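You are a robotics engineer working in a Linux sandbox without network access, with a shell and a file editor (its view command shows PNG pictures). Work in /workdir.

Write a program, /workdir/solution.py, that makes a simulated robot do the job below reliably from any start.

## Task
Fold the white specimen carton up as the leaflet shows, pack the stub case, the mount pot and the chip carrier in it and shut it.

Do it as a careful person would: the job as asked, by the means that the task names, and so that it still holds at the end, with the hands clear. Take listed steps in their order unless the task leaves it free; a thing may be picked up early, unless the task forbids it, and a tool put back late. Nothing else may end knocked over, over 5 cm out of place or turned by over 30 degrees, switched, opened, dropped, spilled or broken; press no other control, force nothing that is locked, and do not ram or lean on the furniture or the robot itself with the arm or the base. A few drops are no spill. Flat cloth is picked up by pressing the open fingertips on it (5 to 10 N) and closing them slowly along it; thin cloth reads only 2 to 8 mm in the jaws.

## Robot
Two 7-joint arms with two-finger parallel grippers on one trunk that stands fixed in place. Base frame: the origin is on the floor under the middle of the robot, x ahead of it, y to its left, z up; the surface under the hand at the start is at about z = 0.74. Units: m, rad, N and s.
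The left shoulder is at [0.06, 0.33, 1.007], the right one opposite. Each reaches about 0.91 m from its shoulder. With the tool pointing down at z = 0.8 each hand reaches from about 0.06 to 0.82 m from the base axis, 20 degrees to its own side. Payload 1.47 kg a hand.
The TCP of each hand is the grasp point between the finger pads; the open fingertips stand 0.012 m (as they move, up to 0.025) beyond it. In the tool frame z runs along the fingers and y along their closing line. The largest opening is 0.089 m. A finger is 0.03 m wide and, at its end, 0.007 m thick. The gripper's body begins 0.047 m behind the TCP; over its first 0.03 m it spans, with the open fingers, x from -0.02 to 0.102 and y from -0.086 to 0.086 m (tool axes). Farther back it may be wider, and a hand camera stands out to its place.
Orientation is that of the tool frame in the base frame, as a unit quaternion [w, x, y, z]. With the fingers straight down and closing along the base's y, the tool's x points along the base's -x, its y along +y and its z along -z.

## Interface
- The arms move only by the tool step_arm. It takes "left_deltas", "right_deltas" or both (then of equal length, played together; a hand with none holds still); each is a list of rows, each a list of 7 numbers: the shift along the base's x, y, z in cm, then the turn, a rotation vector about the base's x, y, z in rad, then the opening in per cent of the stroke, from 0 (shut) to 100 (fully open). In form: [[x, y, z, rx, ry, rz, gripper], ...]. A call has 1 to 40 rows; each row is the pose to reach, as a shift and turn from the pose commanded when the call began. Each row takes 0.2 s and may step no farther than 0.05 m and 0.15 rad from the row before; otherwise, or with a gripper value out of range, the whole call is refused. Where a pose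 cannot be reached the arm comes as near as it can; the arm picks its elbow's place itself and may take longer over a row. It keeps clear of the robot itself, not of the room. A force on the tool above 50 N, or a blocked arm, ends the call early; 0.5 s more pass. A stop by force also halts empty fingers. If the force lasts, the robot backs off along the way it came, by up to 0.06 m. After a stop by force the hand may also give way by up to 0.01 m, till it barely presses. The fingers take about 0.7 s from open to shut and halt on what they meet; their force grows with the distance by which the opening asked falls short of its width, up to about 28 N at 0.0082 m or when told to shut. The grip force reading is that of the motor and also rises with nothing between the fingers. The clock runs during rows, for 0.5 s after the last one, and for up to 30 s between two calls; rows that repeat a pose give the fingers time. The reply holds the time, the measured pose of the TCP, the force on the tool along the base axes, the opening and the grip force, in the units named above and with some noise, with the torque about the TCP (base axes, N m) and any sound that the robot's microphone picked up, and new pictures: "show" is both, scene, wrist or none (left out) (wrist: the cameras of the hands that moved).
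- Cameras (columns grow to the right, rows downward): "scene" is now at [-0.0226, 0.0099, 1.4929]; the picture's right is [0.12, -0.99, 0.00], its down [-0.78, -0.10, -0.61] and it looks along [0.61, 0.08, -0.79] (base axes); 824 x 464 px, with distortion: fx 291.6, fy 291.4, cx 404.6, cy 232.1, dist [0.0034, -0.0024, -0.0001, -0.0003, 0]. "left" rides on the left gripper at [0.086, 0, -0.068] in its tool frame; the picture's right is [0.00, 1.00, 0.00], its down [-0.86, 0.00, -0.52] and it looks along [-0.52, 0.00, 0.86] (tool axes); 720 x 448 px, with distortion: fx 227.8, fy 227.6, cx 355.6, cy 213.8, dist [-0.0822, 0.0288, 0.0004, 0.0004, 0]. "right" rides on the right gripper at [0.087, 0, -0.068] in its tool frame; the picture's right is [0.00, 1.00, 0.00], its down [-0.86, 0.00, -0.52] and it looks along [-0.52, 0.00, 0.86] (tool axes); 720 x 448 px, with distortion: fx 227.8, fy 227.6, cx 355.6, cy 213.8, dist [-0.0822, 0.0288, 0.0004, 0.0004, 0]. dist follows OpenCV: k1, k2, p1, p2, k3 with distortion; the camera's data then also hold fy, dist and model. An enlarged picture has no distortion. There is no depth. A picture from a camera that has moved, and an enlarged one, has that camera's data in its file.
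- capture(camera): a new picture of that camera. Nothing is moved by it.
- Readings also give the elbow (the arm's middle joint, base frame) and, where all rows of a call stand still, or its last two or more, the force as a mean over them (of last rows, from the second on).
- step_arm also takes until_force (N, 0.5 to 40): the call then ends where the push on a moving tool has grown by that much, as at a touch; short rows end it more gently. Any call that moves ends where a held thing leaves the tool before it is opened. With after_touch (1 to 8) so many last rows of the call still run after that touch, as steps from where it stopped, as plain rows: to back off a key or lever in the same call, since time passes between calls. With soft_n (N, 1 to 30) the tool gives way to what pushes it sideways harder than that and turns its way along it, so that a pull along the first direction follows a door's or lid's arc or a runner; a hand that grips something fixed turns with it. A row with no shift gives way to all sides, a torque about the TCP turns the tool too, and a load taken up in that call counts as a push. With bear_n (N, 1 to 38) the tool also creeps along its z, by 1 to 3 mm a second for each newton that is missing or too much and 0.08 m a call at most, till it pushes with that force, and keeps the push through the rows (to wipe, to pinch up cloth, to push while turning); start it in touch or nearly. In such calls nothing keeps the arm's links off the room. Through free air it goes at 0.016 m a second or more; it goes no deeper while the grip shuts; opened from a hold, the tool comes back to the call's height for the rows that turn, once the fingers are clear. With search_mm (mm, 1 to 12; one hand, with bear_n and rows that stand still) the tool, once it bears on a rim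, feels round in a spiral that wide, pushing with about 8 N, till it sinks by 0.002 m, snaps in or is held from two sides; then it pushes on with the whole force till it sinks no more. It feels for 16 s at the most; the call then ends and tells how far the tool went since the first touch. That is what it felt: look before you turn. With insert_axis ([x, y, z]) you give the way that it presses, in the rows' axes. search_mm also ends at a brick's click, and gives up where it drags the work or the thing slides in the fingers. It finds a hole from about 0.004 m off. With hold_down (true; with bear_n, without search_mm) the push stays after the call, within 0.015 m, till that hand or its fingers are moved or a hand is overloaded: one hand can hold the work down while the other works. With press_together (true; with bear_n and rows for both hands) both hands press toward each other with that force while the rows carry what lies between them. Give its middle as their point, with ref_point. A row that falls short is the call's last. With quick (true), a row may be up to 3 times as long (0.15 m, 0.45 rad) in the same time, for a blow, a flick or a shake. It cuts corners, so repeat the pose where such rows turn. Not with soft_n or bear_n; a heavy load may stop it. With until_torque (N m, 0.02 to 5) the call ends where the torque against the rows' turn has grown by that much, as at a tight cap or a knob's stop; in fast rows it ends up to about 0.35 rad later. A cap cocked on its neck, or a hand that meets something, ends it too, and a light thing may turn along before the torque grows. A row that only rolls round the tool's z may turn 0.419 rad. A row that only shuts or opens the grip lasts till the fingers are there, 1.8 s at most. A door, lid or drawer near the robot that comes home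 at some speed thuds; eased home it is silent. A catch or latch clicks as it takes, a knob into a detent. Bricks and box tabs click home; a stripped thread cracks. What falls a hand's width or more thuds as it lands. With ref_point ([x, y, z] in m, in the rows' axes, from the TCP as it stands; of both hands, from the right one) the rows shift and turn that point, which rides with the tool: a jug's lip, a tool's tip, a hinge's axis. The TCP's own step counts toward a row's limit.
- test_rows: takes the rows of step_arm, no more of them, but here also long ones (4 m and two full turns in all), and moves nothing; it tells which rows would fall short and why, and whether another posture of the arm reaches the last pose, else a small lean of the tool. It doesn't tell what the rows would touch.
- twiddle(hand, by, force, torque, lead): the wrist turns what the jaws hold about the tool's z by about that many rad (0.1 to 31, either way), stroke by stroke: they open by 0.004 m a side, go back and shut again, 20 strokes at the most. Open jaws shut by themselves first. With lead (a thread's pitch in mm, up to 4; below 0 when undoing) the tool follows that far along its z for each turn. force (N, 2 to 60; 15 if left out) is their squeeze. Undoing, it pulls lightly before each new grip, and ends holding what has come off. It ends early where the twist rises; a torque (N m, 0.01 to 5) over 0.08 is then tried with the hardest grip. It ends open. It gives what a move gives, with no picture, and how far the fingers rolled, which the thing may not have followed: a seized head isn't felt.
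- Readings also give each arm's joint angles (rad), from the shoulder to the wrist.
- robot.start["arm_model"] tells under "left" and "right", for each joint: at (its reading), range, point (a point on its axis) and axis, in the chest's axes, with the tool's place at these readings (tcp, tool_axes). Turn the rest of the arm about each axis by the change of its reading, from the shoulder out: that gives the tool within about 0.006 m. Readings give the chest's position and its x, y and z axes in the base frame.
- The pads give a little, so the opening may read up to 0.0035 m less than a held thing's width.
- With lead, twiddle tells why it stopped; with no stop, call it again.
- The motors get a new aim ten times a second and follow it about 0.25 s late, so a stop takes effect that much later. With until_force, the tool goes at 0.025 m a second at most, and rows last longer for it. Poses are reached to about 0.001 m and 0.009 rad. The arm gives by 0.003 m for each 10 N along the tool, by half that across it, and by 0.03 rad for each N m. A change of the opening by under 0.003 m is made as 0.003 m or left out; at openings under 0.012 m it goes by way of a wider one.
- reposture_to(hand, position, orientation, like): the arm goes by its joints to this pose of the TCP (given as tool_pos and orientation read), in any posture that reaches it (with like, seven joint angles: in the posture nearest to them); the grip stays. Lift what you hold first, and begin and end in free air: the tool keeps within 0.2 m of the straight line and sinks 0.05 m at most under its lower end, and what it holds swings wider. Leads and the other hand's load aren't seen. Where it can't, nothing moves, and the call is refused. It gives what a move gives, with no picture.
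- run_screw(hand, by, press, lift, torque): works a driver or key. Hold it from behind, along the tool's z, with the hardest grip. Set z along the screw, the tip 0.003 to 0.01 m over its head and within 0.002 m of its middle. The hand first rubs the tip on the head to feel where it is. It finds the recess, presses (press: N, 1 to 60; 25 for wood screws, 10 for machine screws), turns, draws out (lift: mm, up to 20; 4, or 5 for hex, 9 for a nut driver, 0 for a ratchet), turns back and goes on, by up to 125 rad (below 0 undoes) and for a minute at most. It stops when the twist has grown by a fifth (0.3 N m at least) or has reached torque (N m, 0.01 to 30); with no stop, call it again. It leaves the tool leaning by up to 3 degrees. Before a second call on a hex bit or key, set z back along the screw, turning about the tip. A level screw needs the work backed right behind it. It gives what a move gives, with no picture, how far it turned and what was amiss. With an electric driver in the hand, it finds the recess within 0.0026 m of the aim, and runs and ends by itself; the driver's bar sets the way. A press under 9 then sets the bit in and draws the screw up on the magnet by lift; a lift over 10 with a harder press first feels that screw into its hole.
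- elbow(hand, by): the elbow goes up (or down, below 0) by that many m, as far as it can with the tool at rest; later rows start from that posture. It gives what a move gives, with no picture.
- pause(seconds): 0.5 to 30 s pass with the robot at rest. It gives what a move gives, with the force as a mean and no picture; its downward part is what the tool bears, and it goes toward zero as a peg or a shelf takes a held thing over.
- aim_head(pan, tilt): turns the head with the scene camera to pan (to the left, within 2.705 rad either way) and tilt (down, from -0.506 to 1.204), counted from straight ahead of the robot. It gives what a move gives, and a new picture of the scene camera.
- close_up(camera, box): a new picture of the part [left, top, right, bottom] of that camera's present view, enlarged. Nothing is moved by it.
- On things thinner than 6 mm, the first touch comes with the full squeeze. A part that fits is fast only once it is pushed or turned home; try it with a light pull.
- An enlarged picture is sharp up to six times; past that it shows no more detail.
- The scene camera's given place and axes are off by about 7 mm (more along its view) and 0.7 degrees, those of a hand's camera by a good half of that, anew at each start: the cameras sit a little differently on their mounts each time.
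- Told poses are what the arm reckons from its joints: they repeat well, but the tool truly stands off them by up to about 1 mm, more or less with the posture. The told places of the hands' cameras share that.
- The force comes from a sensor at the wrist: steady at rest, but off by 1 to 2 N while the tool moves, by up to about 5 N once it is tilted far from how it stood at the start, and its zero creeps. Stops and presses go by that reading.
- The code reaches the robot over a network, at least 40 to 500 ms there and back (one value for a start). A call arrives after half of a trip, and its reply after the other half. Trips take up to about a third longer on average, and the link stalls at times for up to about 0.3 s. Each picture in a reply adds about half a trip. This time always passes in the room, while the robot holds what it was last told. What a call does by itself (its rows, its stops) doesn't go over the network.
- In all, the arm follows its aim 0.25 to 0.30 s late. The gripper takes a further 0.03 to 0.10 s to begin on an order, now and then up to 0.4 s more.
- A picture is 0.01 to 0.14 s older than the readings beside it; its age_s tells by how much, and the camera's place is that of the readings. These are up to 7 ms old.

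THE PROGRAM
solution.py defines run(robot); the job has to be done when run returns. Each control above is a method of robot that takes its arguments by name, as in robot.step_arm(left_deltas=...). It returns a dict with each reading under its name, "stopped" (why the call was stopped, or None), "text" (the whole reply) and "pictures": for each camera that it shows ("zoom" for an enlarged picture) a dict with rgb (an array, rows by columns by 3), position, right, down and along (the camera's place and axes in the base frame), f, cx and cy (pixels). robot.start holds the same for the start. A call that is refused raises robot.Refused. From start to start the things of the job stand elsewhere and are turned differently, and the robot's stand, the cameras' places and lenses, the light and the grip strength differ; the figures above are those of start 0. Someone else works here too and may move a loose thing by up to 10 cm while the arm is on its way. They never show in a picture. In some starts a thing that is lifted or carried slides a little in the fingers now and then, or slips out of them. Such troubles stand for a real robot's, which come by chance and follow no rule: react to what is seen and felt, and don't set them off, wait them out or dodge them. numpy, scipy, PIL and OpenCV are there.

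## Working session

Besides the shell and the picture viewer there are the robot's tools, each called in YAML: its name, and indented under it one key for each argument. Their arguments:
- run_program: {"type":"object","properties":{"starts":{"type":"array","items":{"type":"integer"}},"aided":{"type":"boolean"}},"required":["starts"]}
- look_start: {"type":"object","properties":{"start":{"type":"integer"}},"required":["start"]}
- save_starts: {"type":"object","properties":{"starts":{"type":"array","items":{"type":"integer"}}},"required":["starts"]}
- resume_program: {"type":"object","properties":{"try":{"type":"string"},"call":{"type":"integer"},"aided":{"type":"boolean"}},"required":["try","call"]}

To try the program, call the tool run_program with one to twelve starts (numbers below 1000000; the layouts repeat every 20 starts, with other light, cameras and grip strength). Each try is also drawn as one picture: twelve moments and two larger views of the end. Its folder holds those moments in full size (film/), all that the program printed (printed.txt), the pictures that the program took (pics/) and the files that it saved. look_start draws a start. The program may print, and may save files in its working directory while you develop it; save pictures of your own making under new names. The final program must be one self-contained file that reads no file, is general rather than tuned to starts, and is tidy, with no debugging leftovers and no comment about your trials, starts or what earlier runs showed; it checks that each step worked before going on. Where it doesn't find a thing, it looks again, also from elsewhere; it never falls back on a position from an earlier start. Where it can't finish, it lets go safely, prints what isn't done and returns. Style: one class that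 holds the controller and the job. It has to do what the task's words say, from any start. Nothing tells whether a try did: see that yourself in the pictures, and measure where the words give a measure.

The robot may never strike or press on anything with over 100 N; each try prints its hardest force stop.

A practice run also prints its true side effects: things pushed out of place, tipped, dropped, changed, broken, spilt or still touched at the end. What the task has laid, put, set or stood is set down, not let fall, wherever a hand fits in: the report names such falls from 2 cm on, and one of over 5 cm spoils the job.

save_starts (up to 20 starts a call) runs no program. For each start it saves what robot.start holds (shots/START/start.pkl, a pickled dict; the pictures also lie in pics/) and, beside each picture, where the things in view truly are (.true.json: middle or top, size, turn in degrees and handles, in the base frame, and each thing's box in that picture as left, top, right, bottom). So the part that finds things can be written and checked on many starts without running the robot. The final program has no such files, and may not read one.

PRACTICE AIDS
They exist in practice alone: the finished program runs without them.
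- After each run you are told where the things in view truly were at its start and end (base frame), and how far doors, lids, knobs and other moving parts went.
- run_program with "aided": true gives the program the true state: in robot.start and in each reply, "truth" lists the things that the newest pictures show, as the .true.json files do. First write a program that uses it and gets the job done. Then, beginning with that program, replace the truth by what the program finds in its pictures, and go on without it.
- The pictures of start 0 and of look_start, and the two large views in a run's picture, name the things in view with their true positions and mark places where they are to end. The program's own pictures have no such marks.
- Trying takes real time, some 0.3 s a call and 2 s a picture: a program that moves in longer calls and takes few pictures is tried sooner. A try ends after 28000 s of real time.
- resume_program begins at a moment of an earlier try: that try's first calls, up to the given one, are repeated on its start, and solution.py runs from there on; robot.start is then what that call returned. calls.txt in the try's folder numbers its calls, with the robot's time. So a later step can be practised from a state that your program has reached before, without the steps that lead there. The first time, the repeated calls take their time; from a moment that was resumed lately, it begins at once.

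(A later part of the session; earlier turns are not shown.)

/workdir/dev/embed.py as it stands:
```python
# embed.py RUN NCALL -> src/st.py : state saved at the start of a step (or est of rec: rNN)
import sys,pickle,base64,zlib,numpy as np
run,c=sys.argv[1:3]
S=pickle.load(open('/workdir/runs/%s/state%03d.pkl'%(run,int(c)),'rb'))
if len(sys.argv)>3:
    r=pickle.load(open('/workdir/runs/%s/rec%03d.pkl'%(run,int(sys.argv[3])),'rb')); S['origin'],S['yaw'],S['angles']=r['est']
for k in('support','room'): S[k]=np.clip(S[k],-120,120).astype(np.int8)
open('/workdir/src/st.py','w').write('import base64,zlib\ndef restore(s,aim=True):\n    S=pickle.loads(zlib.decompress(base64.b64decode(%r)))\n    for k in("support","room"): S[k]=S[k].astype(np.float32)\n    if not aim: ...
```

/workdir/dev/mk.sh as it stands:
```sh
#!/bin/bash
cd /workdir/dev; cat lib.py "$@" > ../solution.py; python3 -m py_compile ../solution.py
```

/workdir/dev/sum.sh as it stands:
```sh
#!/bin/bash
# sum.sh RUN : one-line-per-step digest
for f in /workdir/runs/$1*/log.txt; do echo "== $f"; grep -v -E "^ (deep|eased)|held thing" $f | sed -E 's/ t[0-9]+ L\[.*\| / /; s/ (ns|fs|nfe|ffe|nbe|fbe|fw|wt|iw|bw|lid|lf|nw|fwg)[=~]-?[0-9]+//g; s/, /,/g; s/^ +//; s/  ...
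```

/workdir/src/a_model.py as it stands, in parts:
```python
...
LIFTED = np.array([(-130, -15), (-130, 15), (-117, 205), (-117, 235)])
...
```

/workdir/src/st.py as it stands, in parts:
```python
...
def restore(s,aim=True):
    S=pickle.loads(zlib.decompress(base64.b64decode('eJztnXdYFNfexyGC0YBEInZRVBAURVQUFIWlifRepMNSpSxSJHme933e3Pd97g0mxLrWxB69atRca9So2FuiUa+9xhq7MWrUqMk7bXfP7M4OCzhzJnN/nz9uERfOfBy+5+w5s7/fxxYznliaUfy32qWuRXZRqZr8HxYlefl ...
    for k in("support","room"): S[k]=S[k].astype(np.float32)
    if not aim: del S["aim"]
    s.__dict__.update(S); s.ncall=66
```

run_program:
  starts: [0,3,8,9,12,14]
  aided: true

```text
start 0: the program ran to its end; ended at 281 s after 143 calls; force stops 0; side effects: none; picture: runs/054_start0/film.png
truly, at the start (base frame, m): white specimen carton middle [0.503, -0.01, 0.741], turned 0.0 degrees; stub case middle [0.767, 0.145, 0.75], turned -102.0 degrees; white specimen carton inside top [0.503, -0.008, 0.743], turned 0.0 degrees; mount pot middle [0.737, -0.027, 0.75], turned -111.0 degrees; chip carrier middle [0.727, -0.148, 0.749], turned 54.0 degrees; white specimen carton inner wall middle [0.503, -0.17, 0.741], turned to 0.0 degrees (shut 90.0, open 0.0); white specimen carton wall top middle [0.503, -0.143, 0.741], turned to 0.0 degrees (shut 90.0, open 0.0); white specimen carton front wall middle [0.503, -0.116, 0.741], turned to -0.0 degrees (shut 90.0, open 0.0); white specimen carton left front ear middle [0.398, -0.117, 0.741], turned to -0.0 degrees (shut 90.0, open 0.0); white specimen carton right front ear middle [0.609, -0.117, 0.741], turned to -0.0 degrees (shut 90.0, open 0.0); white specimen carton left side middle [0.397, -0.01, 0.741], turned to -0.0 degrees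 (shut 90.0, open 0.0); white specimen carton right side middle [0.609, -0.01, 0.741], turned to -0.0 degrees (shut 90.0, open 0.0); white specimen carton left lid wing middle [0.407, 0.199, 0.741], turned to 0.0 degrees (shut 90.0, open 0.0); white specimen carton lid middle [0.503, 0.196, 0.741], turned to 0.0 degrees (shut 90.0, open 0.0); white specimen carton left back ear middle [0.398, 0.095, 0.741], turned to 0.0 degrees (shut 90.0, open 0.0); white specimen carton lid flap middle [0.503, 0.292, 0.741], turned to -0.0 degrees (shut 90.0, open 0.0)
truly, at the end (base frame, m): white specimen carton middle [0.484, -0.09, 0.742], turned -5.0 degrees; stub case middle [0.767, 0.145, 0.75], turned -102.0 degrees; white specimen carton inside top [0.484, -0.088, 0.743], turned -5.0 degrees; mount pot middle [0.737, -0.027, 0.75], turned -111.0 degrees; chip carrier middle [0.727, -0.148, 0.749], turned 54.0 degrees; white specimen carton inner wall middle [0.47, -0.249, 0.742], turned to 0.0 degrees (shut 90.0, open 0.0); white specimen carton left front ear middle [0.37, -0.188, 0.742], turned to 0.0 degrees (shut 90.0, open 0.0); white specimen carton wall top middle [0.473, -0.223, 0.742], turned to -0.0 degrees (shut 90.0, open 0.0); white specimen carton front wall middle [0.475, -0.195, 0.742], turned to 0.0 degrees (shut 90.0, open 0.0); white specimen carton lid flap middle [0.51, 0.211, 0.742], turned to 0.1 degrees (shut 90.0, open 0.0); white specimen carton left lid wing middle [0.407, 0.127, 0.742], turned to 0.1 degrees (shut 90.0, open 0.0); white specimen carton right front ear middle [0.561, -0.204, 0.765], turned to -1.3 degrees (shut 90.0, open 0.0); white specimen carton left side middle [0.379, -0.081, 0.742], turned to 0.0 degrees (shut 90.0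, open 0.0); white specimen carton lid middle [0.502, 0.116, 0.741], turned to 0.0 degrees (shut 90.0, open 0.0); white specimen carton right side middle [0.569, -0.097, 0.765], turned to 80.0 degrees (shut 90.0, open 0.0); white specimen carton left back ear middle [0.388, 0.024, 0.742], turned to 0.0 degrees (shut 90.0, open 0.0)
truly, parts that move: white specimen carton inner wall turns from 90 (shut) to 0 (open) degrees: 0 at the start, 0 to 0.1 on the way, 0 at the end; white specimen carton wall top turns from 90 (shut) to 0 (open) degrees: 0 at the start, -0.1 to 0 on the way, -0 at the end; white specimen carton front wall turns from 90 (shut) to 0 (open) degrees: -0 at the start, -0 to -0 on the way, 0 at the end; white specimen carton left front ear turns from 90 (shut) to 0 (open) degrees: -0 at the start, -0 to -0 on the way, 0 at the end; white specimen carton right front ear turns from 90 (shut) to 0 (open) degrees: -0 at the start, -3.6 to -0 on the way, -1.3 at the end; white specimen carton left side turns from 90 (shut) to 0 (open) degrees: -0 at the start, -0 to -0 on the way, 0 at the end; white specimen carton right side turns from 90 (shut) to 0 (open) degrees: -0 at the start, -0 to 136.5 on the way, 80 at the end; white specimen carton left lid wing turns from 90 (shut) to 0 (open) degrees: 0 at the start, 0 to 0.1 on the way, 0.1 at the end
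fold the far side: the far side rests at 24 degrees
fold the far side: the finger slides over the card's edge
fold the far side: the finger slides over the card's edge

start 3: the program ran to its end; ended at 676 s after 408 calls; force stops 0; side effects: none; picture: runs/054_start3/film.png
truly, at the start (base frame, m): white specimen carton middle [0.518, -0.119, 0.741], turned 33.0 degrees; stub case middle [0.626, 0.115, 0.75], turned 6.0 degrees; white specimen carton inside top [0.517, -0.118, 0.743], turned 33.0 degrees; mount pot middle [0.694, 0.001, 0.75], turned -157.0 degrees; chip carrier middle [0.739, -0.104, 0.749], turned 53.0 degrees; white specimen carton right lid wing middle [0.484, 0.108, 0.741], turned to 0.0 degrees (shut 90.0, open 0.0); white specimen carton lid flap middle [0.354, 0.134, 0.741], turned to 0.0 degrees (shut 90.0, open 0.0); white specimen carton lid middle [0.406, 0.054, 0.741], turned to 0.0 degrees (shut 90.0, open 0.0); white specimen carton left side middle [0.429, -0.177, 0.741], turned to 0.0 degrees (shut 90.0, open 0.0); white specimen carton right back ear middle [0.549, 0.026, 0.741], turned to 0.0 degrees (shut 90.0, open 0.0); white specimen carton left front ear middle [0.488, -0.267, 0.741], turned to -0.0 degrees (shut 90.0, open 0.0); white specimen carton left lid wing middle [0.324, 0.004, 0.741], turned to 0.0 degrees (shut 90.0, open 0.0); white specimen carton back wall middle [0.46, -0.031, 0.741], turned to 0.0 degrees (shut 90.0, open 0.0); white specimen carton left back ear middle [0.372, -0.089, 0.741], turned to 0.0 degrees (shut 90.0, open 0.0); white specimen carton front wall middle [0.576, -0.208, 0.741], turned to -0.0 degrees (shut 90.0, open 0.0); white specimen carton wall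 top middle [0.59, -0.231, 0.741], turned to 0.0 degrees (shut 90.0, open 0.0)
truly, at the end (base frame, m): white specimen carton middle [0.461, -0.067, 0.741], turned 3.0 degrees; stub case middle [0.426, -0.069, 0.753], turned 93.0 degrees; white specimen carton inside top [0.461, -0.065, 0.743], turned 3.0 degrees; mount pot middle [0.492, -0.035, 0.753], turned -159.0 degrees; chip carrier middle [0.496, -0.09, 0.752], turned 3.0 degrees; white specimen carton wall top middle [0.465, -0.145, 0.789], turned to 93.6 degrees (shut 90.0, open 0.0); white specimen carton front wall middle [0.465, -0.149, 0.766], turned to 89.4 degrees (shut 90.0, open 0.0); white specimen carton inner wall middle [0.465, -0.142, 0.765], turned to 85.6 degrees (shut 90.0, open 0.0); white specimen carton lid flap middle [0.465, -0.137, 0.764], turned to 85.1 degrees (shut 90.0, open 0.0); white specimen carton right front ear middle [0.517, -0.143, 0.766], turned to 89.6 degrees (shut 90.0, open 0.0); white specimen carton left side middle [0.379, -0.071, 0.766], turned to 89.6 degrees (shut 90.0, open 0.0); white specimen carton left lid wing middle [0.384, -0.066, 0.768], turned to 89.0 degrees (shut 90.0, open 0.0); white specimen carton lid middle [0.461, -0.06, 0.787], turned to 94.6 degrees (shut 90.0, open 0.0); new target middle [0.64, -0.47, 0.759], turned -90.0 degrees; white specimen carton left back ear middle [0.402, 0.008, 0.766], turned to 90.1 degrees (shut 90.0, open 0.0); white specimen carton right lid wing middle [0.537, -0.059, 0.768], turned to 90.6 degrees (shut 90.0, open 0.0)
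truly, parts that move: white specimen carton right lid wing turns from 90 (shut) to 0 (open) degrees: 0 at the start, 0 to 170.8 on the way, 90.6 at the end; white specimen carton lid flap turns from 90 (shut) to 0 (open) degrees: 0 at the start, 0 to 134.4 on the way, 85.1 at the end; white specimen carton lid turns from 90 (shut) to 0 (open) degrees: 0 at the start, -0.2 to 94.6 on the way, 94.6 at the end; white specimen carton left side turns from 90 (shut) to 0 (open) degrees: 0 at the start, 0 to 136.7 on the way, 89.6 at the end; white specimen carton right back ear turns from 90 (shut) to 0 (open) degrees: 0 at the start, -5.1 to 172 on the way, 90.2 at the end; white specimen carton left front ear turns from 90 (shut) to 0 (open) degrees: -0 at the start, -3.9 to 156.5 on the way, 89.6 at the end; white specimen carton left lid wing turns from 90 (shut) to 0 (open) degrees: 0 at the start, 0 to 170 on the way, 89 at the end; white specimen carton back wall turns from 90 (shut) to 0 (open) degrees: 0 at the start, -1.5 to 90.8 on the way, 87.6 at the end
The carton is packed and shut.

start 8: the program ran to its end; ended at 1063 s after 513 calls; force stops 0; side effects: none; picture: runs/054_start8/film.png
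truly, at the start (base frame, m): white specimen carton middle [0.347, -0.154, 0.741], turned -17.0 degrees; stub case middle [0.548, 0.106, 0.75], turned -149.0 degrees; white specimen carton inside top [0.347, -0.153, 0.743], turned -17.0 degrees; mount pot middle [0.547, 0.003, 0.75], turned 154.0 degrees; chip carrier middle [0.539, -0.159, 0.749], turned 90.0 degrees; white specimen carton lid flap middle [0.437, 0.134, 0.741], turned to -0.0 degrees (shut 90.0, open 0.0); white specimen carton lid middle [0.409, 0.043, 0.741], turned to 0.0 degrees (shut 90.0, open 0.0); white specimen carton right side middle [0.447, -0.186, 0.741], turned to -0.0 degrees (shut 90.0, open 0.0); white specimen carton right front ear middle [0.415, -0.288, 0.741], turned to -0.0 degrees (shut 90.0, open 0.0); white specimen carton left lid wing middle [0.318, 0.074, 0.741], turned to 0.0 degrees (shut 90.0, open 0.0); white specimen carton right lid wing middle [0.501, 0.017, 0.741], turned to 0.0 degrees (shut 90.0, open 0.0); white specimen carton front wall middle [0.315, -0.255, 0.741], turned to -0.0 degrees (shut 90.0, open 0.0); white specimen carton right back ear middle [0.479, -0.086, 0.741], turned to 0.0 degrees (shut 90.0, open 0.0); white specimen carton wall top middle [0.307, -0.281, 0.741], turned to 0.0 degrees (shut 90.0, open 0.0); white specimen carton back wall middle [0.378, -0.053, 0.741], turned to 0.0 degrees (shut 90.0, open 0.0); white specimen carton inner wall middle [0.299, -0.307, 0.741], turned to 0.0 degrees (shut 90.0, open 0.0)
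truly, at the end (base frame, m): white specimen carton middle [0.363, -0.088, 0.741], turned -1.0 degrees; white specimen carton wall top middle [0.361, -0.166, 0.789], turned to 92.3 degrees (shut 90.0, open 0.0); new target middle [0.49, -0.47, 0.759], turned -90.0 degrees; white specimen carton front wall middle [0.361, -0.17, 0.766], turned to 89.4 degrees (shut 90.0, open 0.0); white specimen carton inner wall middle [0.362, -0.163, 0.766], turned to 86.8 degrees (shut 90.0, open 0.0); white specimen carton lid flap middle [0.362, -0.158, 0.767], turned to 85.9 degrees (shut 90.0, open 0.0); white specimen carton right front ear middle [0.414, -0.167, 0.766], turned to 89.6 degrees (shut 90.0, open 0.0); white specimen carton lid middle [0.363, -0.081, 0.788], turned to 93.7 degrees (shut 90.0, open 0.0); white specimen carton left side middle [0.281, -0.086, 0.766], turned to 89.6 degrees (shut 90.0, open 0.0); white specimen carton left lid wing middle [0.285, -0.082, 0.769], turned to 87.8 degrees (shut 90.0, open 0.0); white specimen carton right side middle [0.444, -0.089, 0.766], turned to 89.6 degrees (shut 90.0, open 0.0); white specimen carton right lid wing middle [0.441, -0.085, 0.769], turned to 87.8 degrees (shut 90.0, open 0.0); white specimen carton left back ear middle [0.309, -0.008, 0.766], turned to 89.4 degrees (shut 90.0, open 0.0); white specimen carton back wall middle [0.364, -0.005, 0.766], turned to 87.4 degrees (shut 90.0, open 0.0); white specimen carton right back ear middle [0.419, -0.01, 0.766], turned to 89.4 degrees (shut 90.0, open 0.0)
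truly, parts that move: white specimen carton lid flap turns from 90 (shut) to 0 (open) degrees: -0 at the start, -0 to 137.6 on the way, 85.9 at the end; white specimen carton lid turns from 90 (shut) to 0 (open) degrees: 0 at the start, -0.3 to 93.7 on the way, 93.7 at the end; white specimen carton right side turns from 90 (shut) to 0 (open) degrees: -0 at the start, -0 to 136.4 on the way, 89.6 at the end; white specimen carton right front ear turns from 90 (shut) to 0 (open) degrees: -0 at the start, -3.3 to 156.6 on the way, 89.6 at the end; white specimen carton left lid wing turns from 90 (shut) to 0 (open) degrees: 0 at the start, 0 to 167.9 on the way, 87.8 at the end; white specimen carton right lid wing turns from 90 (shut) to 0 (open) degrees: 0 at the start, 0 to 172 on the way, 87.8 at the end; white specimen carton front wall turns from 90 (shut) to 0 (open) degrees: -0 at the start, -1.4 to 90.6 on the way, 89.4 at the end; white specimen carton right back ear turns from 90 (shut) to 0 (open) degrees: 0 at the start, -3.3 to 172 on the way, 89.4 at the end
pack the stub case: the fingers do not get round the stub case
shut the lid: the lid has sprung open
shut the lid: the lid has sprung open

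start 9: the program ran to its end; ended at 839 s after 477 calls; force stops 0; side effects: none; picture: runs/054_start9/film.png
truly, at the start (base frame, m): white specimen carton middle [0.355, -0.035, 0.741], turned -12.0 degrees; stub case middle [0.541, 0.024, 0.75], turned -11.0 degrees; white specimen carton inside top [0.355, -0.033, 0.743], turned -12.0 degrees; mount pot middle [0.546, 0.259, 0.75], turned -21.0 degrees; chip carrier middle [0.567, 0.138, 0.749], turned 62.0 degrees; white specimen carton right front ear middle [0.437, -0.161, 0.741], turned to -0.0 degrees (shut 90.0, open 0.0); white specimen carton right side middle [0.458, -0.056, 0.741], turned to -0.0 degrees (shut 90.0, open 0.0); white specimen carton lid middle [0.397, 0.167, 0.741], turned to 0.0 degrees (shut 90.0, open 0.0); white specimen carton lid flap middle [0.416, 0.261, 0.741], turned to -0.0 degrees (shut 90.0, open 0.0); white specimen carton front wall middle [0.334, -0.138, 0.741], turned to -0.0 degrees (shut 90.0, open 0.0); white specimen carton wall top middle [0.328, -0.165, 0.741], turned to 0.0 degrees (shut 90.0, open 0.0); white specimen carton inner wall middle [0.323, -0.192, 0.741], turned to 0.0 degrees (shut 90.0, open 0.0); white specimen carton right lid wing middle [0.491, 0.151, 0.741], turned to 0.0 degrees (shut 90.0, open 0.0); white specimen carton left lid wing middle [0.304, 0.19, 0.741], turned to 0.0 degrees (shut 90.0, open 0.0); white specimen carton back wall middle [0.376, 0.069, 0.741], turned to 0.0 degrees (shut 90.0, open 0.0); white specimen carton right back ear middle [0.479, 0.047, 0.741], turned to 0.0 degrees (shut 90.0, open 0.0)
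truly, at the end (base frame, m): white specimen carton middle [0.399, -0.111, 0.741], turned 4.0 degrees; stub case middle [0.365, -0.117, 0.753], turned -85.0 degrees; white specimen carton inside top [0.399, -0.109, 0.743], turned 4.0 degrees; mount pot middle [0.434, -0.084, 0.753], turned -23.0 degrees; chip carrier middle [0.436, -0.138, 0.752], turned 93.0 degrees; white specimen carton wall top middle [0.405, -0.189, 0.789], turned to 91.6 degrees (shut 90.0, open 0.0); white specimen carton front wall middle [0.405, -0.192, 0.766], turned to 89.4 degrees (shut 90.0, open 0.0); white specimen carton inner wall middle [0.405, -0.185, 0.766], turned to 87.5 degrees (shut 90.0, open 0.0); new target middle [0.54, -0.42, 0.759], turned -90.0 degrees; white specimen carton right front ear middle [0.457, -0.185, 0.766], turned to 89.6 degrees (shut 90.0, open 0.0); white specimen carton left side middle [0.318, -0.116, 0.766], turned to 89.4 degrees (shut 90.0, open 0.0); white specimen carton lid flap middle [0.396, -0.06, 0.934], turned to 52.8 degrees (shut 90.0, open 0.0); white specimen carton left lid wing middle [0.317, -0.045, 0.851], turned to 87.7 degrees (shut 90.0, open 0.0); white specimen carton right side middle [0.481, -0.105, 0.766], turned to 89.4 degrees (shut 90.0, open 0.0); white specimen carton lid middle [0.393, -0.021, 0.853], turned to 53.7 degrees (shut 90.0, open 0.0); white specimen carton right lid wing middle [0.472, -0.034, 0.851], turned to 87.9 degrees (shut 90.0, open 0.0)
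truly, parts that move: white specimen carton right front ear turns from 90 (shut) to 0 (open) degrees: -0 at the start, -4.7 to 158.7 on the way, 89.6 at the end; white specimen carton right side turns from 90 (shut) to 0 (open) degrees: -0 at the start, -0 to 137.1 on the way, 89.4 at the end; white specimen carton lid turns from 90 (shut) to 0 (open) degrees: 0 at the start, -0.1 to 89.5 on the way, 53.7 at the end; white specimen carton lid flap turns from 90 (shut) to 0 (open) degrees: -0 at the start, -0 to 135.3 on the way, 52.8 at the end; white specimen carton front wall turns from 90 (shut) to 0 (open) degrees: -0 at the start, -1 to 92 on the way, 89.4 at the end; white specimen carton wall top turns from 90 (shut) to 0 (open) degrees: 0 at the start, -0.2 to 97.9 on the way, 91.6 at the end; white specimen carton inner wall turns from 90 (shut) to 0 (open) degrees: 0 at the start, 0 to 107.7 on the way, 87.5 at the end; white specimen carton right lid wing turns from 90 (shut) to 0 (open) degrees: 0 at the start, 0 to 172 on the way, 87.9 at the end
shut the lid: the lid has sprung open
shut the lid: the lid has sprung open
shut the lid: the lid has sprung open

start 12: the program ran to its end; ended at 750 s after 422 calls; force stops 0; side effects: none; picture: runs/054_start12/film.png
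truly, at the start (base frame, m): white specimen carton middle [0.556, -0.089, 0.741], turned 9.0 degrees; stub case middle [0.758, 0.096, 0.75], turned -9.0 degrees; white specimen carton inside top [0.555, -0.087, 0.743], turned 9.0 degrees; mount pot middle [0.733, -0.07, 0.75], turned -20.0 degrees; chip carrier middle [0.752, 0.028, 0.749], turned 171.0 degrees; white specimen carton left lid wing middle [0.428, 0.102, 0.741], turned to 0.0 degrees (shut 90.0, open 0.0); white specimen carton lid flap middle [0.507, 0.209, 0.741], turned to 0.0 degrees (shut 90.0, open 0.0); white specimen carton lid middle [0.522, 0.114, 0.741], turned to 0.0 degrees (shut 90.0, open 0.0); white specimen carton left back ear middle [0.435, -0.002, 0.741], turned to 0.0 degrees (shut 90.0, open 0.0); white specimen carton right lid wing middle [0.616, 0.133, 0.741], turned to 0.0 degrees (shut 90.0, open 0.0); white specimen carton left front ear middle [0.469, -0.212, 0.741], turned to -0.0 degrees (shut 90.0, open 0.0); white specimen carton back wall middle [0.539, 0.015, 0.741], turned to 0.0 degrees (shut 90.0, open 0.0); white specimen carton left side middle [0.451, -0.106, 0.741], turned to -0.0 degrees (shut 90.0, open 0.0); white specimen carton front wall middle [0.573, -0.194, 0.741], turned to -0.0 degrees (shut 90.0, open 0.0); white specimen carton wall top middle [0.577, -0.221, 0.741], turned to 0.0 degrees (shut 90.0, open 0.0); white specimen carton inner wall middle [0.581, -0.247, 0.741], turned to 0.0 degrees (shut 90.0, open 0.0)
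truly, at the end (base frame, m): white specimen carton middle [0.546, -0.084, 0.741], turned 2.0 degrees; stub case middle [0.512, -0.09, 0.753], turned 92.0 degrees; white specimen carton inside top [0.546, -0.083, 0.743], turned 2.0 degrees; mount pot middle [0.58, -0.059, 0.753], turned 2.0 degrees; chip carrier middle [0.581, -0.115, 0.752], turned 91.0 degrees; white specimen carton wall top middle [0.549, -0.163, 0.79], turned to 90.1 degrees (shut 90.0, open 0.0); white specimen carton front wall middle [0.549, -0.166, 0.766], turned to 89.4 degrees (shut 90.0, open 0.0); white specimen carton inner wall middle [0.548, -0.159, 0.766], turned to 89.0 degrees (shut 90.0, open 0.0); white specimen carton lid flap middle [0.548, -0.155, 0.77], turned to 87.1 degrees (shut 90.0, open 0.0); white specimen carton left side middle [0.464, -0.087, 0.766], turned to 89.3 degrees (shut 90.0, open 0.0); white specimen carton left lid wing middle [0.469, -0.083, 0.771], turned to 90.1 degrees (shut 90.0, open 0.0); white specimen carton right front ear middle [0.601, -0.161, 0.766], turned to 89.6 degrees (shut 90.0, open 0.0); white specimen carton lid middle [0.546, -0.077, 0.79], turned to 92.5 degrees (shut 90.0, open 0.0); new target middle [0.69, -0.42, 0.759], turned -90.0 degrees; white specimen carton left back ear middle [0.489, -0.008, 0.766], turned to 89.4 degrees (shut 90.0, open 0.0); white specimen carton right lid wing middle [0.623, -0.078, 0.771], turned to 89.7 degrees (shut 90.0, open 0.0)
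truly, parts that move: white specimen carton left lid wing turns from 90 (shut) to 0 (open) degrees: 0 at the start, 0 to 170.3 on the way, 90.1 at the end; white specimen carton lid flap turns from 90 (shut) to 0 (open) degrees: 0 at the start, 0 to 137.9 on the way, 87.1 at the end; white specimen carton lid turns from 90 (shut) to 0 (open) degrees: 0 at the start, -0.9 to 92.8 on the way, 92.5 at the end; white specimen carton left back ear turns from 90 (shut) to 0 (open) degrees: 0 at the start, -4.2 to 172 on the way, 89.4 at the end; white specimen carton right lid wing turns from 90 (shut) to 0 (open) degrees: 0 at the start, 0 to 169.1 on the way, 89.7 at the end; white specimen carton left front ear turns from 90 (shut) to 0 (open) degrees: -0 at the start, -4.2 to 156.9 on the way, 89.6 at the end; white specimen carton back wall turns from 90 (shut) to 0 (open) degrees: 0 at the start, -1.5 to 90.8 on the way, 87.3 at the end; white specimen carton left side turns from 90 (shut) to 0 (open) degrees: -0 at the start, -0 to 136.8 on the way, 89.3 at the end
pack the chip carrier: a pose is out of reach
The carton is packed and shut.

start 14: the program ran to its end; ended at 694 s after 420 calls; force stops 0; side effects: none; picture: runs/054_start14/film.png
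truly, at the start (base frame, m): white specimen carton middle [0.551, 0.079, 0.741], turned 15.0 degrees; stub case middle [0.76, 0.095, 0.75], turned 41.0 degrees; white specimen carton inside top [0.55, 0.081, 0.743], turned 15.0 degrees; mount pot middle [0.724, 0.186, 0.75], turned 68.0 degrees; chip carrier middle [0.682, -0.188, 0.749], turned 178.0 degrees; white specimen carton left front ear middle [0.477, -0.052, 0.741], turned to -0.0 degrees (shut 90.0, open 0.0); white specimen carton inner wall middle [0.593, -0.075, 0.741], turned to 0.0 degrees (shut 90.0, open 0.0); white specimen carton wall top middle [0.586, -0.049, 0.741], turned to 0.0 degrees (shut 90.0, open 0.0); white specimen carton left back ear middle [0.421, 0.153, 0.741], turned to 0.0 degrees (shut 90.0, open 0.0); white specimen carton front wall middle [0.579, -0.023, 0.741], turned to -0.0 degrees (shut 90.0, open 0.0); white specimen carton left lid wing middle [0.403, 0.256, 0.741], turned to 0.0 degrees (shut 90.0, open 0.0); white specimen carton back wall middle [0.522, 0.181, 0.741], turned to 0.0 degrees (shut 90.0, open 0.0); white specimen carton lid middle [0.496, 0.278, 0.741], turned to 0.0 degrees (shut 90.0, open 0.0); white specimen carton left side middle [0.449, 0.051, 0.741], turned to -0.0 degrees (shut 90.0, open 0.0); white specimen carton lid flap middle [0.47, 0.371, 0.741], turned to -0.0 degrees (shut 90.0, open 0.0); white specimen carton right front ear middle [0.681, 0.004, 0.741], turned to -0.0 degrees (shut 90.0, open 0.0)
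truly, at the end (base frame, m): white specimen carton middle [0.51, -0.088, 0.741], turned 4.0 degrees; stub case middle [0.476, -0.095, 0.753], turned 94.0 degrees; white specimen carton inside top [0.51, -0.086, 0.743], turned 4.0 degrees; mount pot middle [0.545, -0.062, 0.753], turned 61.0 degrees; chip carrier middle [0.546, -0.113, 0.752], turned -176.0 degrees; white specimen carton wall top middle [0.515, -0.166, 0.789], turned to 92.3 degrees (shut 90.0, open 0.0); white specimen carton front wall middle [0.515, -0.169, 0.766], turned to 89.4 degrees (shut 90.0, open 0.0); white specimen carton inner wall middle [0.515, -0.162, 0.766], turned to 86.9 degrees (shut 90.0, open 0.0); white specimen carton lid flap middle [0.514, -0.158, 0.765], turned to 85.5 degrees (shut 90.0, open 0.0); white specimen carton left side middle [0.428, -0.093, 0.766], turned to 89.5 degrees (shut 90.0, open 0.0); white specimen carton left lid wing middle [0.433, -0.088, 0.769], turned to 90.3 degrees (shut 90.0, open 0.0); white specimen carton right front ear middle [0.567, -0.162, 0.766], turned to 89.6 degrees (shut 90.0, open 0.0); white specimen carton lid middle [0.509, -0.081, 0.787], turned to 94.2 degrees (shut 90.0, open 0.0); new target middle [0.69, -0.42, 0.759], turned -90.0 degrees; white specimen carton left back ear middle [0.45, -0.013, 0.766], turned to 89.4 degrees (shut 90.0, open 0.0); white specimen carton right lid wing middle [0.586, -0.078, 0.769], turned to 89.8 degrees (shut 90.0, open 0.0)
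truly, parts that move: white specimen carton left front ear turns from 90 (shut) to 0 (open) degrees: -0 at the start, -2.9 to 156.3 on the way, 89.6 at the end; white specimen carton inner wall turns from 90 (shut) to 0 (open) degrees: 0 at the start, 0 to 110 on the way, 86.9 at the end; white specimen carton wall top turns from 90 (shut) to 0 (open) degrees: 0 at the start, -0.2 to 97.9 on the way, 92.3 at the end; white specimen carton left back ear turns from 90 (shut) to 0 (open) degrees: 0 at the start, -2.9 to 172 on the way, 89.4 at the end; white specimen carton front wall turns from 90 (shut) to 0 (open) degrees: -0 at the start, -2.1 to 91.7 on the way, 89.4 at the end; white specimen carton left lid wing turns from 90 (shut) to 0 (open) degrees: 0 at the start, 0 to 172 on the way, 90.3 at the end; white specimen carton back wall turns from 90 (shut) to 0 (open) degrees: 0 at the start, -1.6 to 90.8 on the way, 87.5 at the end; white specimen carton lid turns from 90 (shut) to 0 (open) degrees: 0 at the start, -0.3 to 94.2 on the way, 94.2 at the end
shut the lid: the lid has sprung open
shut the lid: the carton is not seen
shut the lid: the carton is not seen
```

```bash
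cd /workdir
for r in 0 9; do dev/sum.sh 054_start$r | sed -E 's/\|spot r[0-9]+ [a-z]+ \[[^]]*\] tilt 0//g; s/\|(squared|closed|opened|tilted|150|held|low|turned|free|ear) c[0-9]+ [^|]*//g' | cut -c1-1100; done
```

```text
== /workdir/runs/054_start0/log.txt
# find the blank and lay it out c0|fit r1 q0.97 [-0.3,-4.5,-0.2]|table c8 -0,-4,-0.2|fit r2 q0.94 [-0.2,-0.9,-0.1]|costs 5.7 0.8 [520. -90. 0.] c27 -0,-1,-0.1|fit r4 q0.91 [-0.4,-0.8,-0.2]|dragged c39 4,7,-0.2|fit r5 q0.89 [-0.1,-1.1,-0.1]|costs 1.0 0.8 [520. -90. 0.] c42 -0,-1,-0.1
# fold the far side c42|fit r6 q0.91 [0.5,-1.0,-0.1]|fit r7 q0.91 [0.4,-1.0,-0.1]|angle r8 far side 24 true 72.8|FAILED the far side rests at 24 degrees c67 -1,-1,-0.7|fit r9 q0.94 [-0.5,-1.1,-0.1]|costs 1.1 1.0 [525. -98. 0.] c75 -0,-1,-0.1|fit r11 q0.80 [0.2,-1.4,-0.1] fs-67|fit r12 q0.74 [0.2,-1.0,-0.1] fs-67|slid over c92 1,-1,-0.1|slid over c97 1,-1,-0.1|slid over c102 1,-1,-0.1|FAILED the finger slides over the card's edge c102 1,-1,-0.1|fit r13 q0.95 [-0.3,-1.0,-0.2]|costs 0.5 0.5 [505. -98. -3.] c111 -0,-1,-0.2|fit r15 q0.70 [0.2,-1.2,-0.2] fs-81|fit r16 q0.59 [0.2,-1.2,-0.1] fs-81|slid over c128 0,-1,-0.1|slid over c133 1,-1,-0.2|slid over c138 1,-1,-0.2|FAILED the finger slides over the card's edge c138 1,-1,-0.2|end c143 -20,-2,-1.6|real 696|
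== /workdir/runs/054_start9/log.txt
# find the blank and lay it out c0|fit r1 q0.81 [-3.3,4.0,-0.4]|table c8 -3,5,-0.3|fit r2 q0.89 [-0.5,-0.9,-0.0]|costs 22.9 1.8 [345. -98. 3.] c27 -0,-1,-0.0|fit r4 q0.87 [-0.2,-1.2,0.0]|dragged c39 6,5,-2.1|fit r5 q0.79 [-0.6,-0.9,-0.1]|costs 7.6 0.8 [ 385. -138. 3.] c42 -1,-1,-0.1|fit r6 q0.84 [-0.4,-1.1,-0.0]|dragged c54 1,3,-0.1|fit r7 q0.89 [-0.7,-0.9,-0.2]|costs 0.9 0.8 [ 385. -138. 3.] c57 -1,-1,-0.2
# fold the far side c57|fit r8 q0.95 [-0.2,-0.8,-0.3]|fit r9 q0.91 [-0.1,-0.4,-0.1]|angle r10 far side 73 true 72.3|far side c82 -1,0,-0.5
# fold the near side c82|fit r11 q0.87 [-0.8,-0.6,-0.3]|fit r12 q0.84 [-0.5,-0.8,-0.2]|angle r13 near side 71 true 71.4|near side c109 -0,-1,-0.6
# fold the front ears c109|fit r14 q0.74 [-1.2,-1.4,-0.4]|fit r15 q0.83 [-0.3,-1.1,-0.1]|angle r16 far front ear 85 true 87.5|fit r17 q0.71 [-0.7,-1.0,-0.2]|angle r18 near front ear 85 true 86.3
# fold the back ears c143|fit r19 q0.91 [-0.7,-0.6,-0.1]|fit r20 q0.85 [-0.5,-0.0,-0.2]|angle r21 far back ear 95 true 93.7|fit r22 q0.90 [-0.7,-0.6,-0.0]|angle r23 near back ear 95 true 93.5
# roll the front wall over and lock its tabs c176|fit r24 q0.90 [-0.3,-0.9,-0.3]|fit r25 q0.90 [-0.1,-0.8,-0.1]|front up c200 -0,-0,-0.0|pinch 9.3 c215 -0,-1,-0.1|press 0 c224 0,-1,0.5|! heard: click,click|loose 13.1 c225 1,-2,0.4|clicked 2 c229 1,-2,0.4
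# fold the lid's far wing c229|fit r26 q0.87 [-0.8,-1.0,-0.2]|fit r27 q0.91 [-0.8,-0.9,-0.2]|angle r28 far wing 92 true 91.5|far wing c256 -0,-1,0.2
# fold the lid's near wing c256|fit r29 q0.86 [-0.8,-1.5,-0.0]|fit r30 q0.83 [-0.5,-1.4,-0.1]|angle r31 near wing 92 true 91.4|near wing c283 2,-2,0.4
# fold the lid's flap c283|fit r32 q0.80 [-1.3,-1.1,-0.1]|fit r33 q0.80 [-0.4,-0.8,-0.0]|angle r34 flap 72 true 70.3|flap c310 -0,-1,0.1
# pack the stub case c310|fit r35 q0.71 [0.2,0.8,-0.1]|seen [-1. 0. 1.] c319 0,1,-0.0|seen [ -0. 0. 179.] c321 0,1,0.0|gripped c324 0,1,0.0|carried c326 0,1,-0.1|fit r38 q0.71 [0.2,0.6,-0.1]|down c330 0,1,-0.1|packed c333 0,1,-0.1
# pack the mount pot c333|fit r40 q0.79 [-0.3,0.7,-0.2]|seen [1.00e+00 1.00e+00 1.13e+03] c340 -0,1,-0.1|seen [ 0. -0. 110.] c342 -0,1,-0.1|gripped c345 -0,1,-0.1|carried c347 -0,1,-0.2|fit r43 q0.78 [-0.6,0.8,-0.2]|down c351 -1,1,-0.2|packed c354 -1,1,-0.2
# pack the chip carrier c354|fit r45 q0.64 [-0.1,-1.0,-0.1]|seen [ 1. 1. -90.] c361 -0,-1,-0.0|seen [-0. -0. 90.] c363 -0,-1,-0.0|gripped c366 -0,-1,-0.0|carried c368 -0,-1,-0.1|fit r48 q0.75 [0.2,-1.3,-0.1] fbe-7|down c372 0,-1,-0.1|packed c375 0,-1,-0.1
# shut the lid c375|fit r50 q0.52 [-0.9,0.4,-0.2]|fit r51 q0.55 [-0.4,-0.4,-0.1]|lid raised c392 -1,1,-0.2|back up c395 -1,0,-0.3|lid 70 c396 -1,0,-0.3|rolled c397 -0,11,0.1|lid 84 c398 0,12,-0.3|lid 90 c400 2,8,-0.2|coloured 0.255 c407 2,9,-0.2|FAILED the lid has sprung open c407 2,9,-0.2|fit r52 q0.69 [-1.6,-0.4,-0.2] lf+14|spot r53 moun False []|costs 0.5 0.1 [ 410. -114. 0.] c411 -2,-0,-0.2|fit r54 q0.51 [-2.5,2.2,-0.1] lf+10|fit r55 q0.74 [-0.1,0.3,0.3]|lid raised c427 -0,0,0.3|back up c430 -0,-0,0.1|lid 70 c431 -0,0,0.1|rolled c432 -0,2,0.4|lid 84 c433 -0,2,0.4|lid 90 c435 -0,2,0.5|coloured 0.226 c442 -0,2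,0.3|FAILED the lid has sprung open c442 -0,2,0.3|fit r56 q0.82 [-1.1,-0.6,0.2] lf+12|spot r57 moun False []|costs 0.3 0.1 [ 410. -106. 0.] c446 -1,-1,0.2|fit r58 q0.44 [-1.2,1.9,0.1] lf+8|fit r59 q0.74 [-1.5,1.0,0.7]|lid raised c462 -1,1,0.7|back up c465 -1,-0,0.3|lid 70 c466 -2,-0,0.7|rolled c467 -1,3,0.7|lid 84 c468 -1,3,0.7|lid 90 c470 -1,3,0.6|coloured 0.221 c477 -1,3,0.7|FAILED the lid has sprung open c477 -1,3,0.7|end c477 -1,3,0.7|real 2127|
```

```bash
cd /workdir; for r in 3 8 12 14; do echo "== $r"; grep -E "FAILED|coloured|slid|costs|dragged|reach|click|angle r.* (lid|flap)|real|pinch" runs/054_start$r/log.txt | sed -E 's/ t[0-9]+ L\[.*\| / /; s/ (ns|fs|nfe|ffe|nbe|fbe|fw|wt|iw|bw|lid|lf|nw|fwg)[=~]-?[0-9]+//g; s/^ +//; s/  +/ /g; s/ t0 ?$//' | cut -c1-130 | paste -sd'|'; grep " fit " runs/054_start$r/log.txt | awk '{print $3}' | sort | head -4 | paste -sd' '; done
```

```text
== 3
costs 76.9 0.6 [445. -66. 3.] c27 1,-1,-0.0|dragged c39 12,-11,4.4|costs 7.0 0.6 [445. -66. 3.] c42 1,-1,-0.0|dragged c54 5,-3,0.9|costs 0.6 0.6 [445. -66. 3.] c57 0,-1,0.0|pinch 9.2 c214 2,-2,-0.0|! heard: click, click|clicked 2 c228 5,-1,0.0|angle r34 flap 74 true 69.8|coloured 0.025 c408 0,-1,-0.7|angle r52 lid 92 true 94.6|real 1734
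q0.60 q0.64 q0.66 q0.66
== 8
costs 49.3 0.9 [360. -98. 3.] c27 1,0,-0.1|dragged c39 -1,-7,-3.3|costs 6.4 0.8 [360. -82. 0.] c42 1,-0,0.1|dragged c54 3,-4,-0.1|costs 0.8 0.8 [360. -82. 0.] c57 1,-0,-0.1|pinch 9.2 c214 1,-1,0.1|! heard: click, click|clicked 2 c228 3,1,0.3|angle r34 flap 74 true 72.4|FAILED the fingers do not get round the stub case c324 1,1,-0.1|costs 12.1 0.8 [ 360. -106. 0.] c330 2,0,0.2|dragged c343 6,6,0.6|costs 1.6 0.8 [ 360. -106. 0.] c346 0,0,-0.1|coloured 0.248 c443 -1,0,0.5|FAILED the lid has sprung open c443 -1,0,0.5|costs 0.8 0.5 [375. -82. 0.] c447 1,0,0.1|coloured 0.242 c478 1,1,0.2|FAILED the lid has sprung open c478 1,1,0.2|costs 0.8 0.5 [375. -98. 0.] c482 1,1,0.3|coloured 0.017 c513 1,1,-0.3|angle r68 lid 92 true 93.7|real 2661
q0.55 q0.55 q0.58 q0.58
== 12
costs 18.2 0.8 [520. -98. 0.] c27 -0,-1,-0.2|dragged c39 11,-1,2.3|costs 1.1 0.8 [520. -98. 0.] c42 -0,-1,-0.1|pinch 9.1 c199 2,-2,-0.0|! heard: click, click|clicked 2 c213 3,-1,0.5|slid over c287 -0,-1,-0.1|angle r32 flap 74 true 71.9|! left hand out of reach, approached as far as the arm can: row 13 (row 13: the arm is stretched; short by 0.016 m and 0.122 rad)|FAILED a pose is out of reach c363 -0,-1,-0.1|costs 2.0 1.3 [530. -98. -3.] c369 -0,0,-0.0|coloured 0.027 c422 1,16,-0.3|angle r55 lid 93 true 92.5|real 1864
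q0.56 q0.69 q0.74 q0.76
== 14
costs 72.0 0.7 [495. -98. 3.] c27 -0,-1,-0.1|dragged c39 15,15,1.3|costs 11.7 0.7 [495. -98. 3.] c42 0,-1,-0.1|dragged c54 5,1,0.2|costs 2.0 0.7 [495. -98. 3.] c57 0,-1,0.0|pinch 9.2 c214 2,-3,-0.0|! heard: click, click|clicked 2 c228 3,-1,0.7|angle r34 flap 74 true 71.5|coloured 0.034 c408 -1,2,0.1|FAILED the lid has sprung open c408 -1,2,0.1|FAILED the carton is not seen c414 -7,9,-88.3|FAILED the carton is not seen c420 -7,6,-88.3|real 1763
q0.21 q0.25 q0.26 q0.27
```

```bash
cd /workdir; for r in 9 8 12 3 14; do echo "== $r"; sed -n '/# shut the lid/,$p' runs/054_start$r/log.txt | grep -E "^(back up|lid 70|rolled|lid 84|lid 90)" | sed -E 's/ (ns|fs|nfe|ffe|nbe|fbe|fw|wt|iw|bw|lid|lf|nw|fwg)[=~]-?[0-9]+//g; s/ w0//g; s/ t[0-9]{3,4} / /; s/  +/ /g' | grep -v "back up" | head -$([ $r = 8 ] && echo 12 || echo 4); done; grep -h "# shut" runs/054_*/log.txt | paste -sd' '
```

```text
== 9
lid 70 c396 L[-1,17,77] F[0,1,4] R[0,-77,52] F[1,1,19] | -1,0,-0.3 t0
rolled c397 L[-1,19,77] F[0,3,4] R[-2,-80,38] F[-5,-10,15] | -0,11,0.1 t0
lid 84 c398 L[0,16,70] F[-8,14,26] R[-1,-79,38] F[-2,-6,15] | 0,12,-0.3 t0
lid 90 c400 L[2,14,55] F[1,-1,8] R[-4,-167,81] F[0,0,0] | 2,8,-0.2 t0
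== 8
lid 70 c432 L[-1,17,75] F[-1,0,2] R[0,-87,4] F[-5,-2,20] | -0,-1,0.4 t0
rolled c433 L[0,18,75] F[0,0,1] R[3,-105,0] F[0,6,13] | -0,0,0.4 t0
lid 84 c434 L[0,14,59] F[0,0,4] R[3,-105,0] F[-1,5,14] | -0,0,0.4 t0
lid 90 c436 L[0,14,54] F[-2,-1,10] R[0,-199,44] F[0,0,0] | -1,0,0.4 t0
lid 70 c467 L[-1,18,76] F[1,-1,1] R[-2,-86,4] F[-5,-2,20] | 0,0,0.3 t0
rolled c468 L[0,18,75] F[0,0,1] R[1,-104,0] F[-1,7,13] | 0,1,0.3 t0
lid 84 c469 L[0,14,60] F[0,-1,4] R[1,-104,0] F[-1,7,13] | 0,1,0.3 t0
lid 90 c471 L[0,14,55] F[-2,-2,10] R[-2,-198,44] F[0,0,0] | 1,1,0.3 t0
lid 70 c502 L[0,18,76] F[0,0,2] R[-1,-78,51] F[0,-3,20] | 2,0,0.4 t0
rolled c503 L[0,17,78] F[-1,2,5] R[-1,-78,50] F[1,-7,15] | 2,0,0.4 t0
lid 84 c504 L[-1,14,61] F[-1,2,7] R[-1,-78,50] F[2,-5,14] | 2,0,0.4 t0
lid 90 c506 L[0,16,50] F[0,-1,3] R[-5,-167,93] F[0,0,0] | 1,1,-0.3 t0
== 12
lid 70 c411 L[1,17,76] F[0,0,1] R[-5,-78,26] F[0,0,0] | -1,8,-0.1 t0
rolled c412 L[1,17,76] F[0,2,2] R[-4,-78,0] F[-5,-1,14] | -0,16,-0.7 t0
lid 84 c413 L[1,15,70] F[-7,10,19] R[-4,-78,0] F[-5,-2,14] | 1,16,-0.6 t0
lid 90 c415 L[1,15,50] F[-1,1,1] R[-5,-168,42] F[0,0,0] | 1,16,-0.5 t0
== 3
lid 70 c397 L[-1,18,77] F[-2,2,4] R[-2,-76,52] F[0,1,19] | -0,-1,-0.2 t0
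rolled c398 L[0,18,77] F[-2,2,5] R[-2,-76,50] F[2,0,14] | 0,-1,-0.5 t0
lid 84 c399 L[0,14,64] F[-4,4,12] R[-2,-76,50] F[2,0,13] | 0,-1,-0.5 t0
lid 90 c401 L[0,16,50] F[0,0,1] R[-7,-167,90] F[0,0,0] | 0,-1,-0.5 t0
== 14
lid 70 c397 L[0,18,75] F[0,0,1] R[-1,-87,6] F[-1,0,1] | -1,-1,0.2 t0
rolled c398 L[0,18,75] F[0,0,1] R[3,-96,1] F[-3,5,15] | -1,2,0.2 t0
lid 84 c399 L[0,15,58] F[1,0,1] R[3,-97,1] F[-3,5,15] | -1,2,0.2 t0
lid 90 c401 L[0,16,50] F[0,-1,1] R[-1,-191,43] F[0,0,0] | -1,2,0.2 t0
# shut the lid c389 # shut the lid c375 # shut the lid c375 # shut the lid c410 # shut the lid c375
```

```bash
cd /workdir; ls; ls src dev; wc -l src/*.py; cat src/mk.sh
```

```text
__pycache__
dev
pics
runs
shots
solution.py
src
start0
dev:
d_fold_050.py
e1.py
e10.py
e11.py
e12.py
e13.py
e14.py
e15.py
e16.py
e17.py
e18.py
e19.py
e2.py
e20.py
e21.py
e3.py
e4.py
e5.py
e6.py
e7.py
e8.py
e9.py
embed.py
kin.py
lg.sh
lib.py
mk.sh
mont.py
off.py
prim.py
rec.py
sum.sh
t1.py
t2.py
t3.py
t4.py
t5.py
t6.py
t7.py
t8.py
top.py

src:
a_head.py
a_model.py
b_ctrl.py
c_see.py
d_fold.py
dev0.py
e_pack.py
f_job.py
mk.sh
st.py
x0.py
x1.py
x2.py
x3.py
y0.py
y1.py
   48 src/a_head.py
   71 src/a_model.py
  220 src/b_ctrl.py
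  263 src/c_see.py
  302 src/d_fold.py
   48 src/dev0.py
  123 src/e_pack.py
  143 src/f_job.py
    6 src/st.py
   19 src/x0.py
   34 src/x1.py
   17 src/x2.py
    8 src/x3.py
   49 src/y0.py
   16 src/y1.py
 1367 total
#!/bin/bash
cd /workdir/src; python3 - "$@" <<'P'
import sys,os
h=open('a_head.py').read(); i=h.index('def turn(')
s=h[:i]+open('a_model.py').read()+h[i:]
for f in('b_ctrl.py','c_see.py','d_fold.py','e_pack.py','f_job.py'):
    if os.path.exists(f): s+=open(f).read()
for f in sys.argv[1:]: s+=open(f).read()
open('../solution.py','w').write(s)
P
python3 -m py_compile ../solution.py
```

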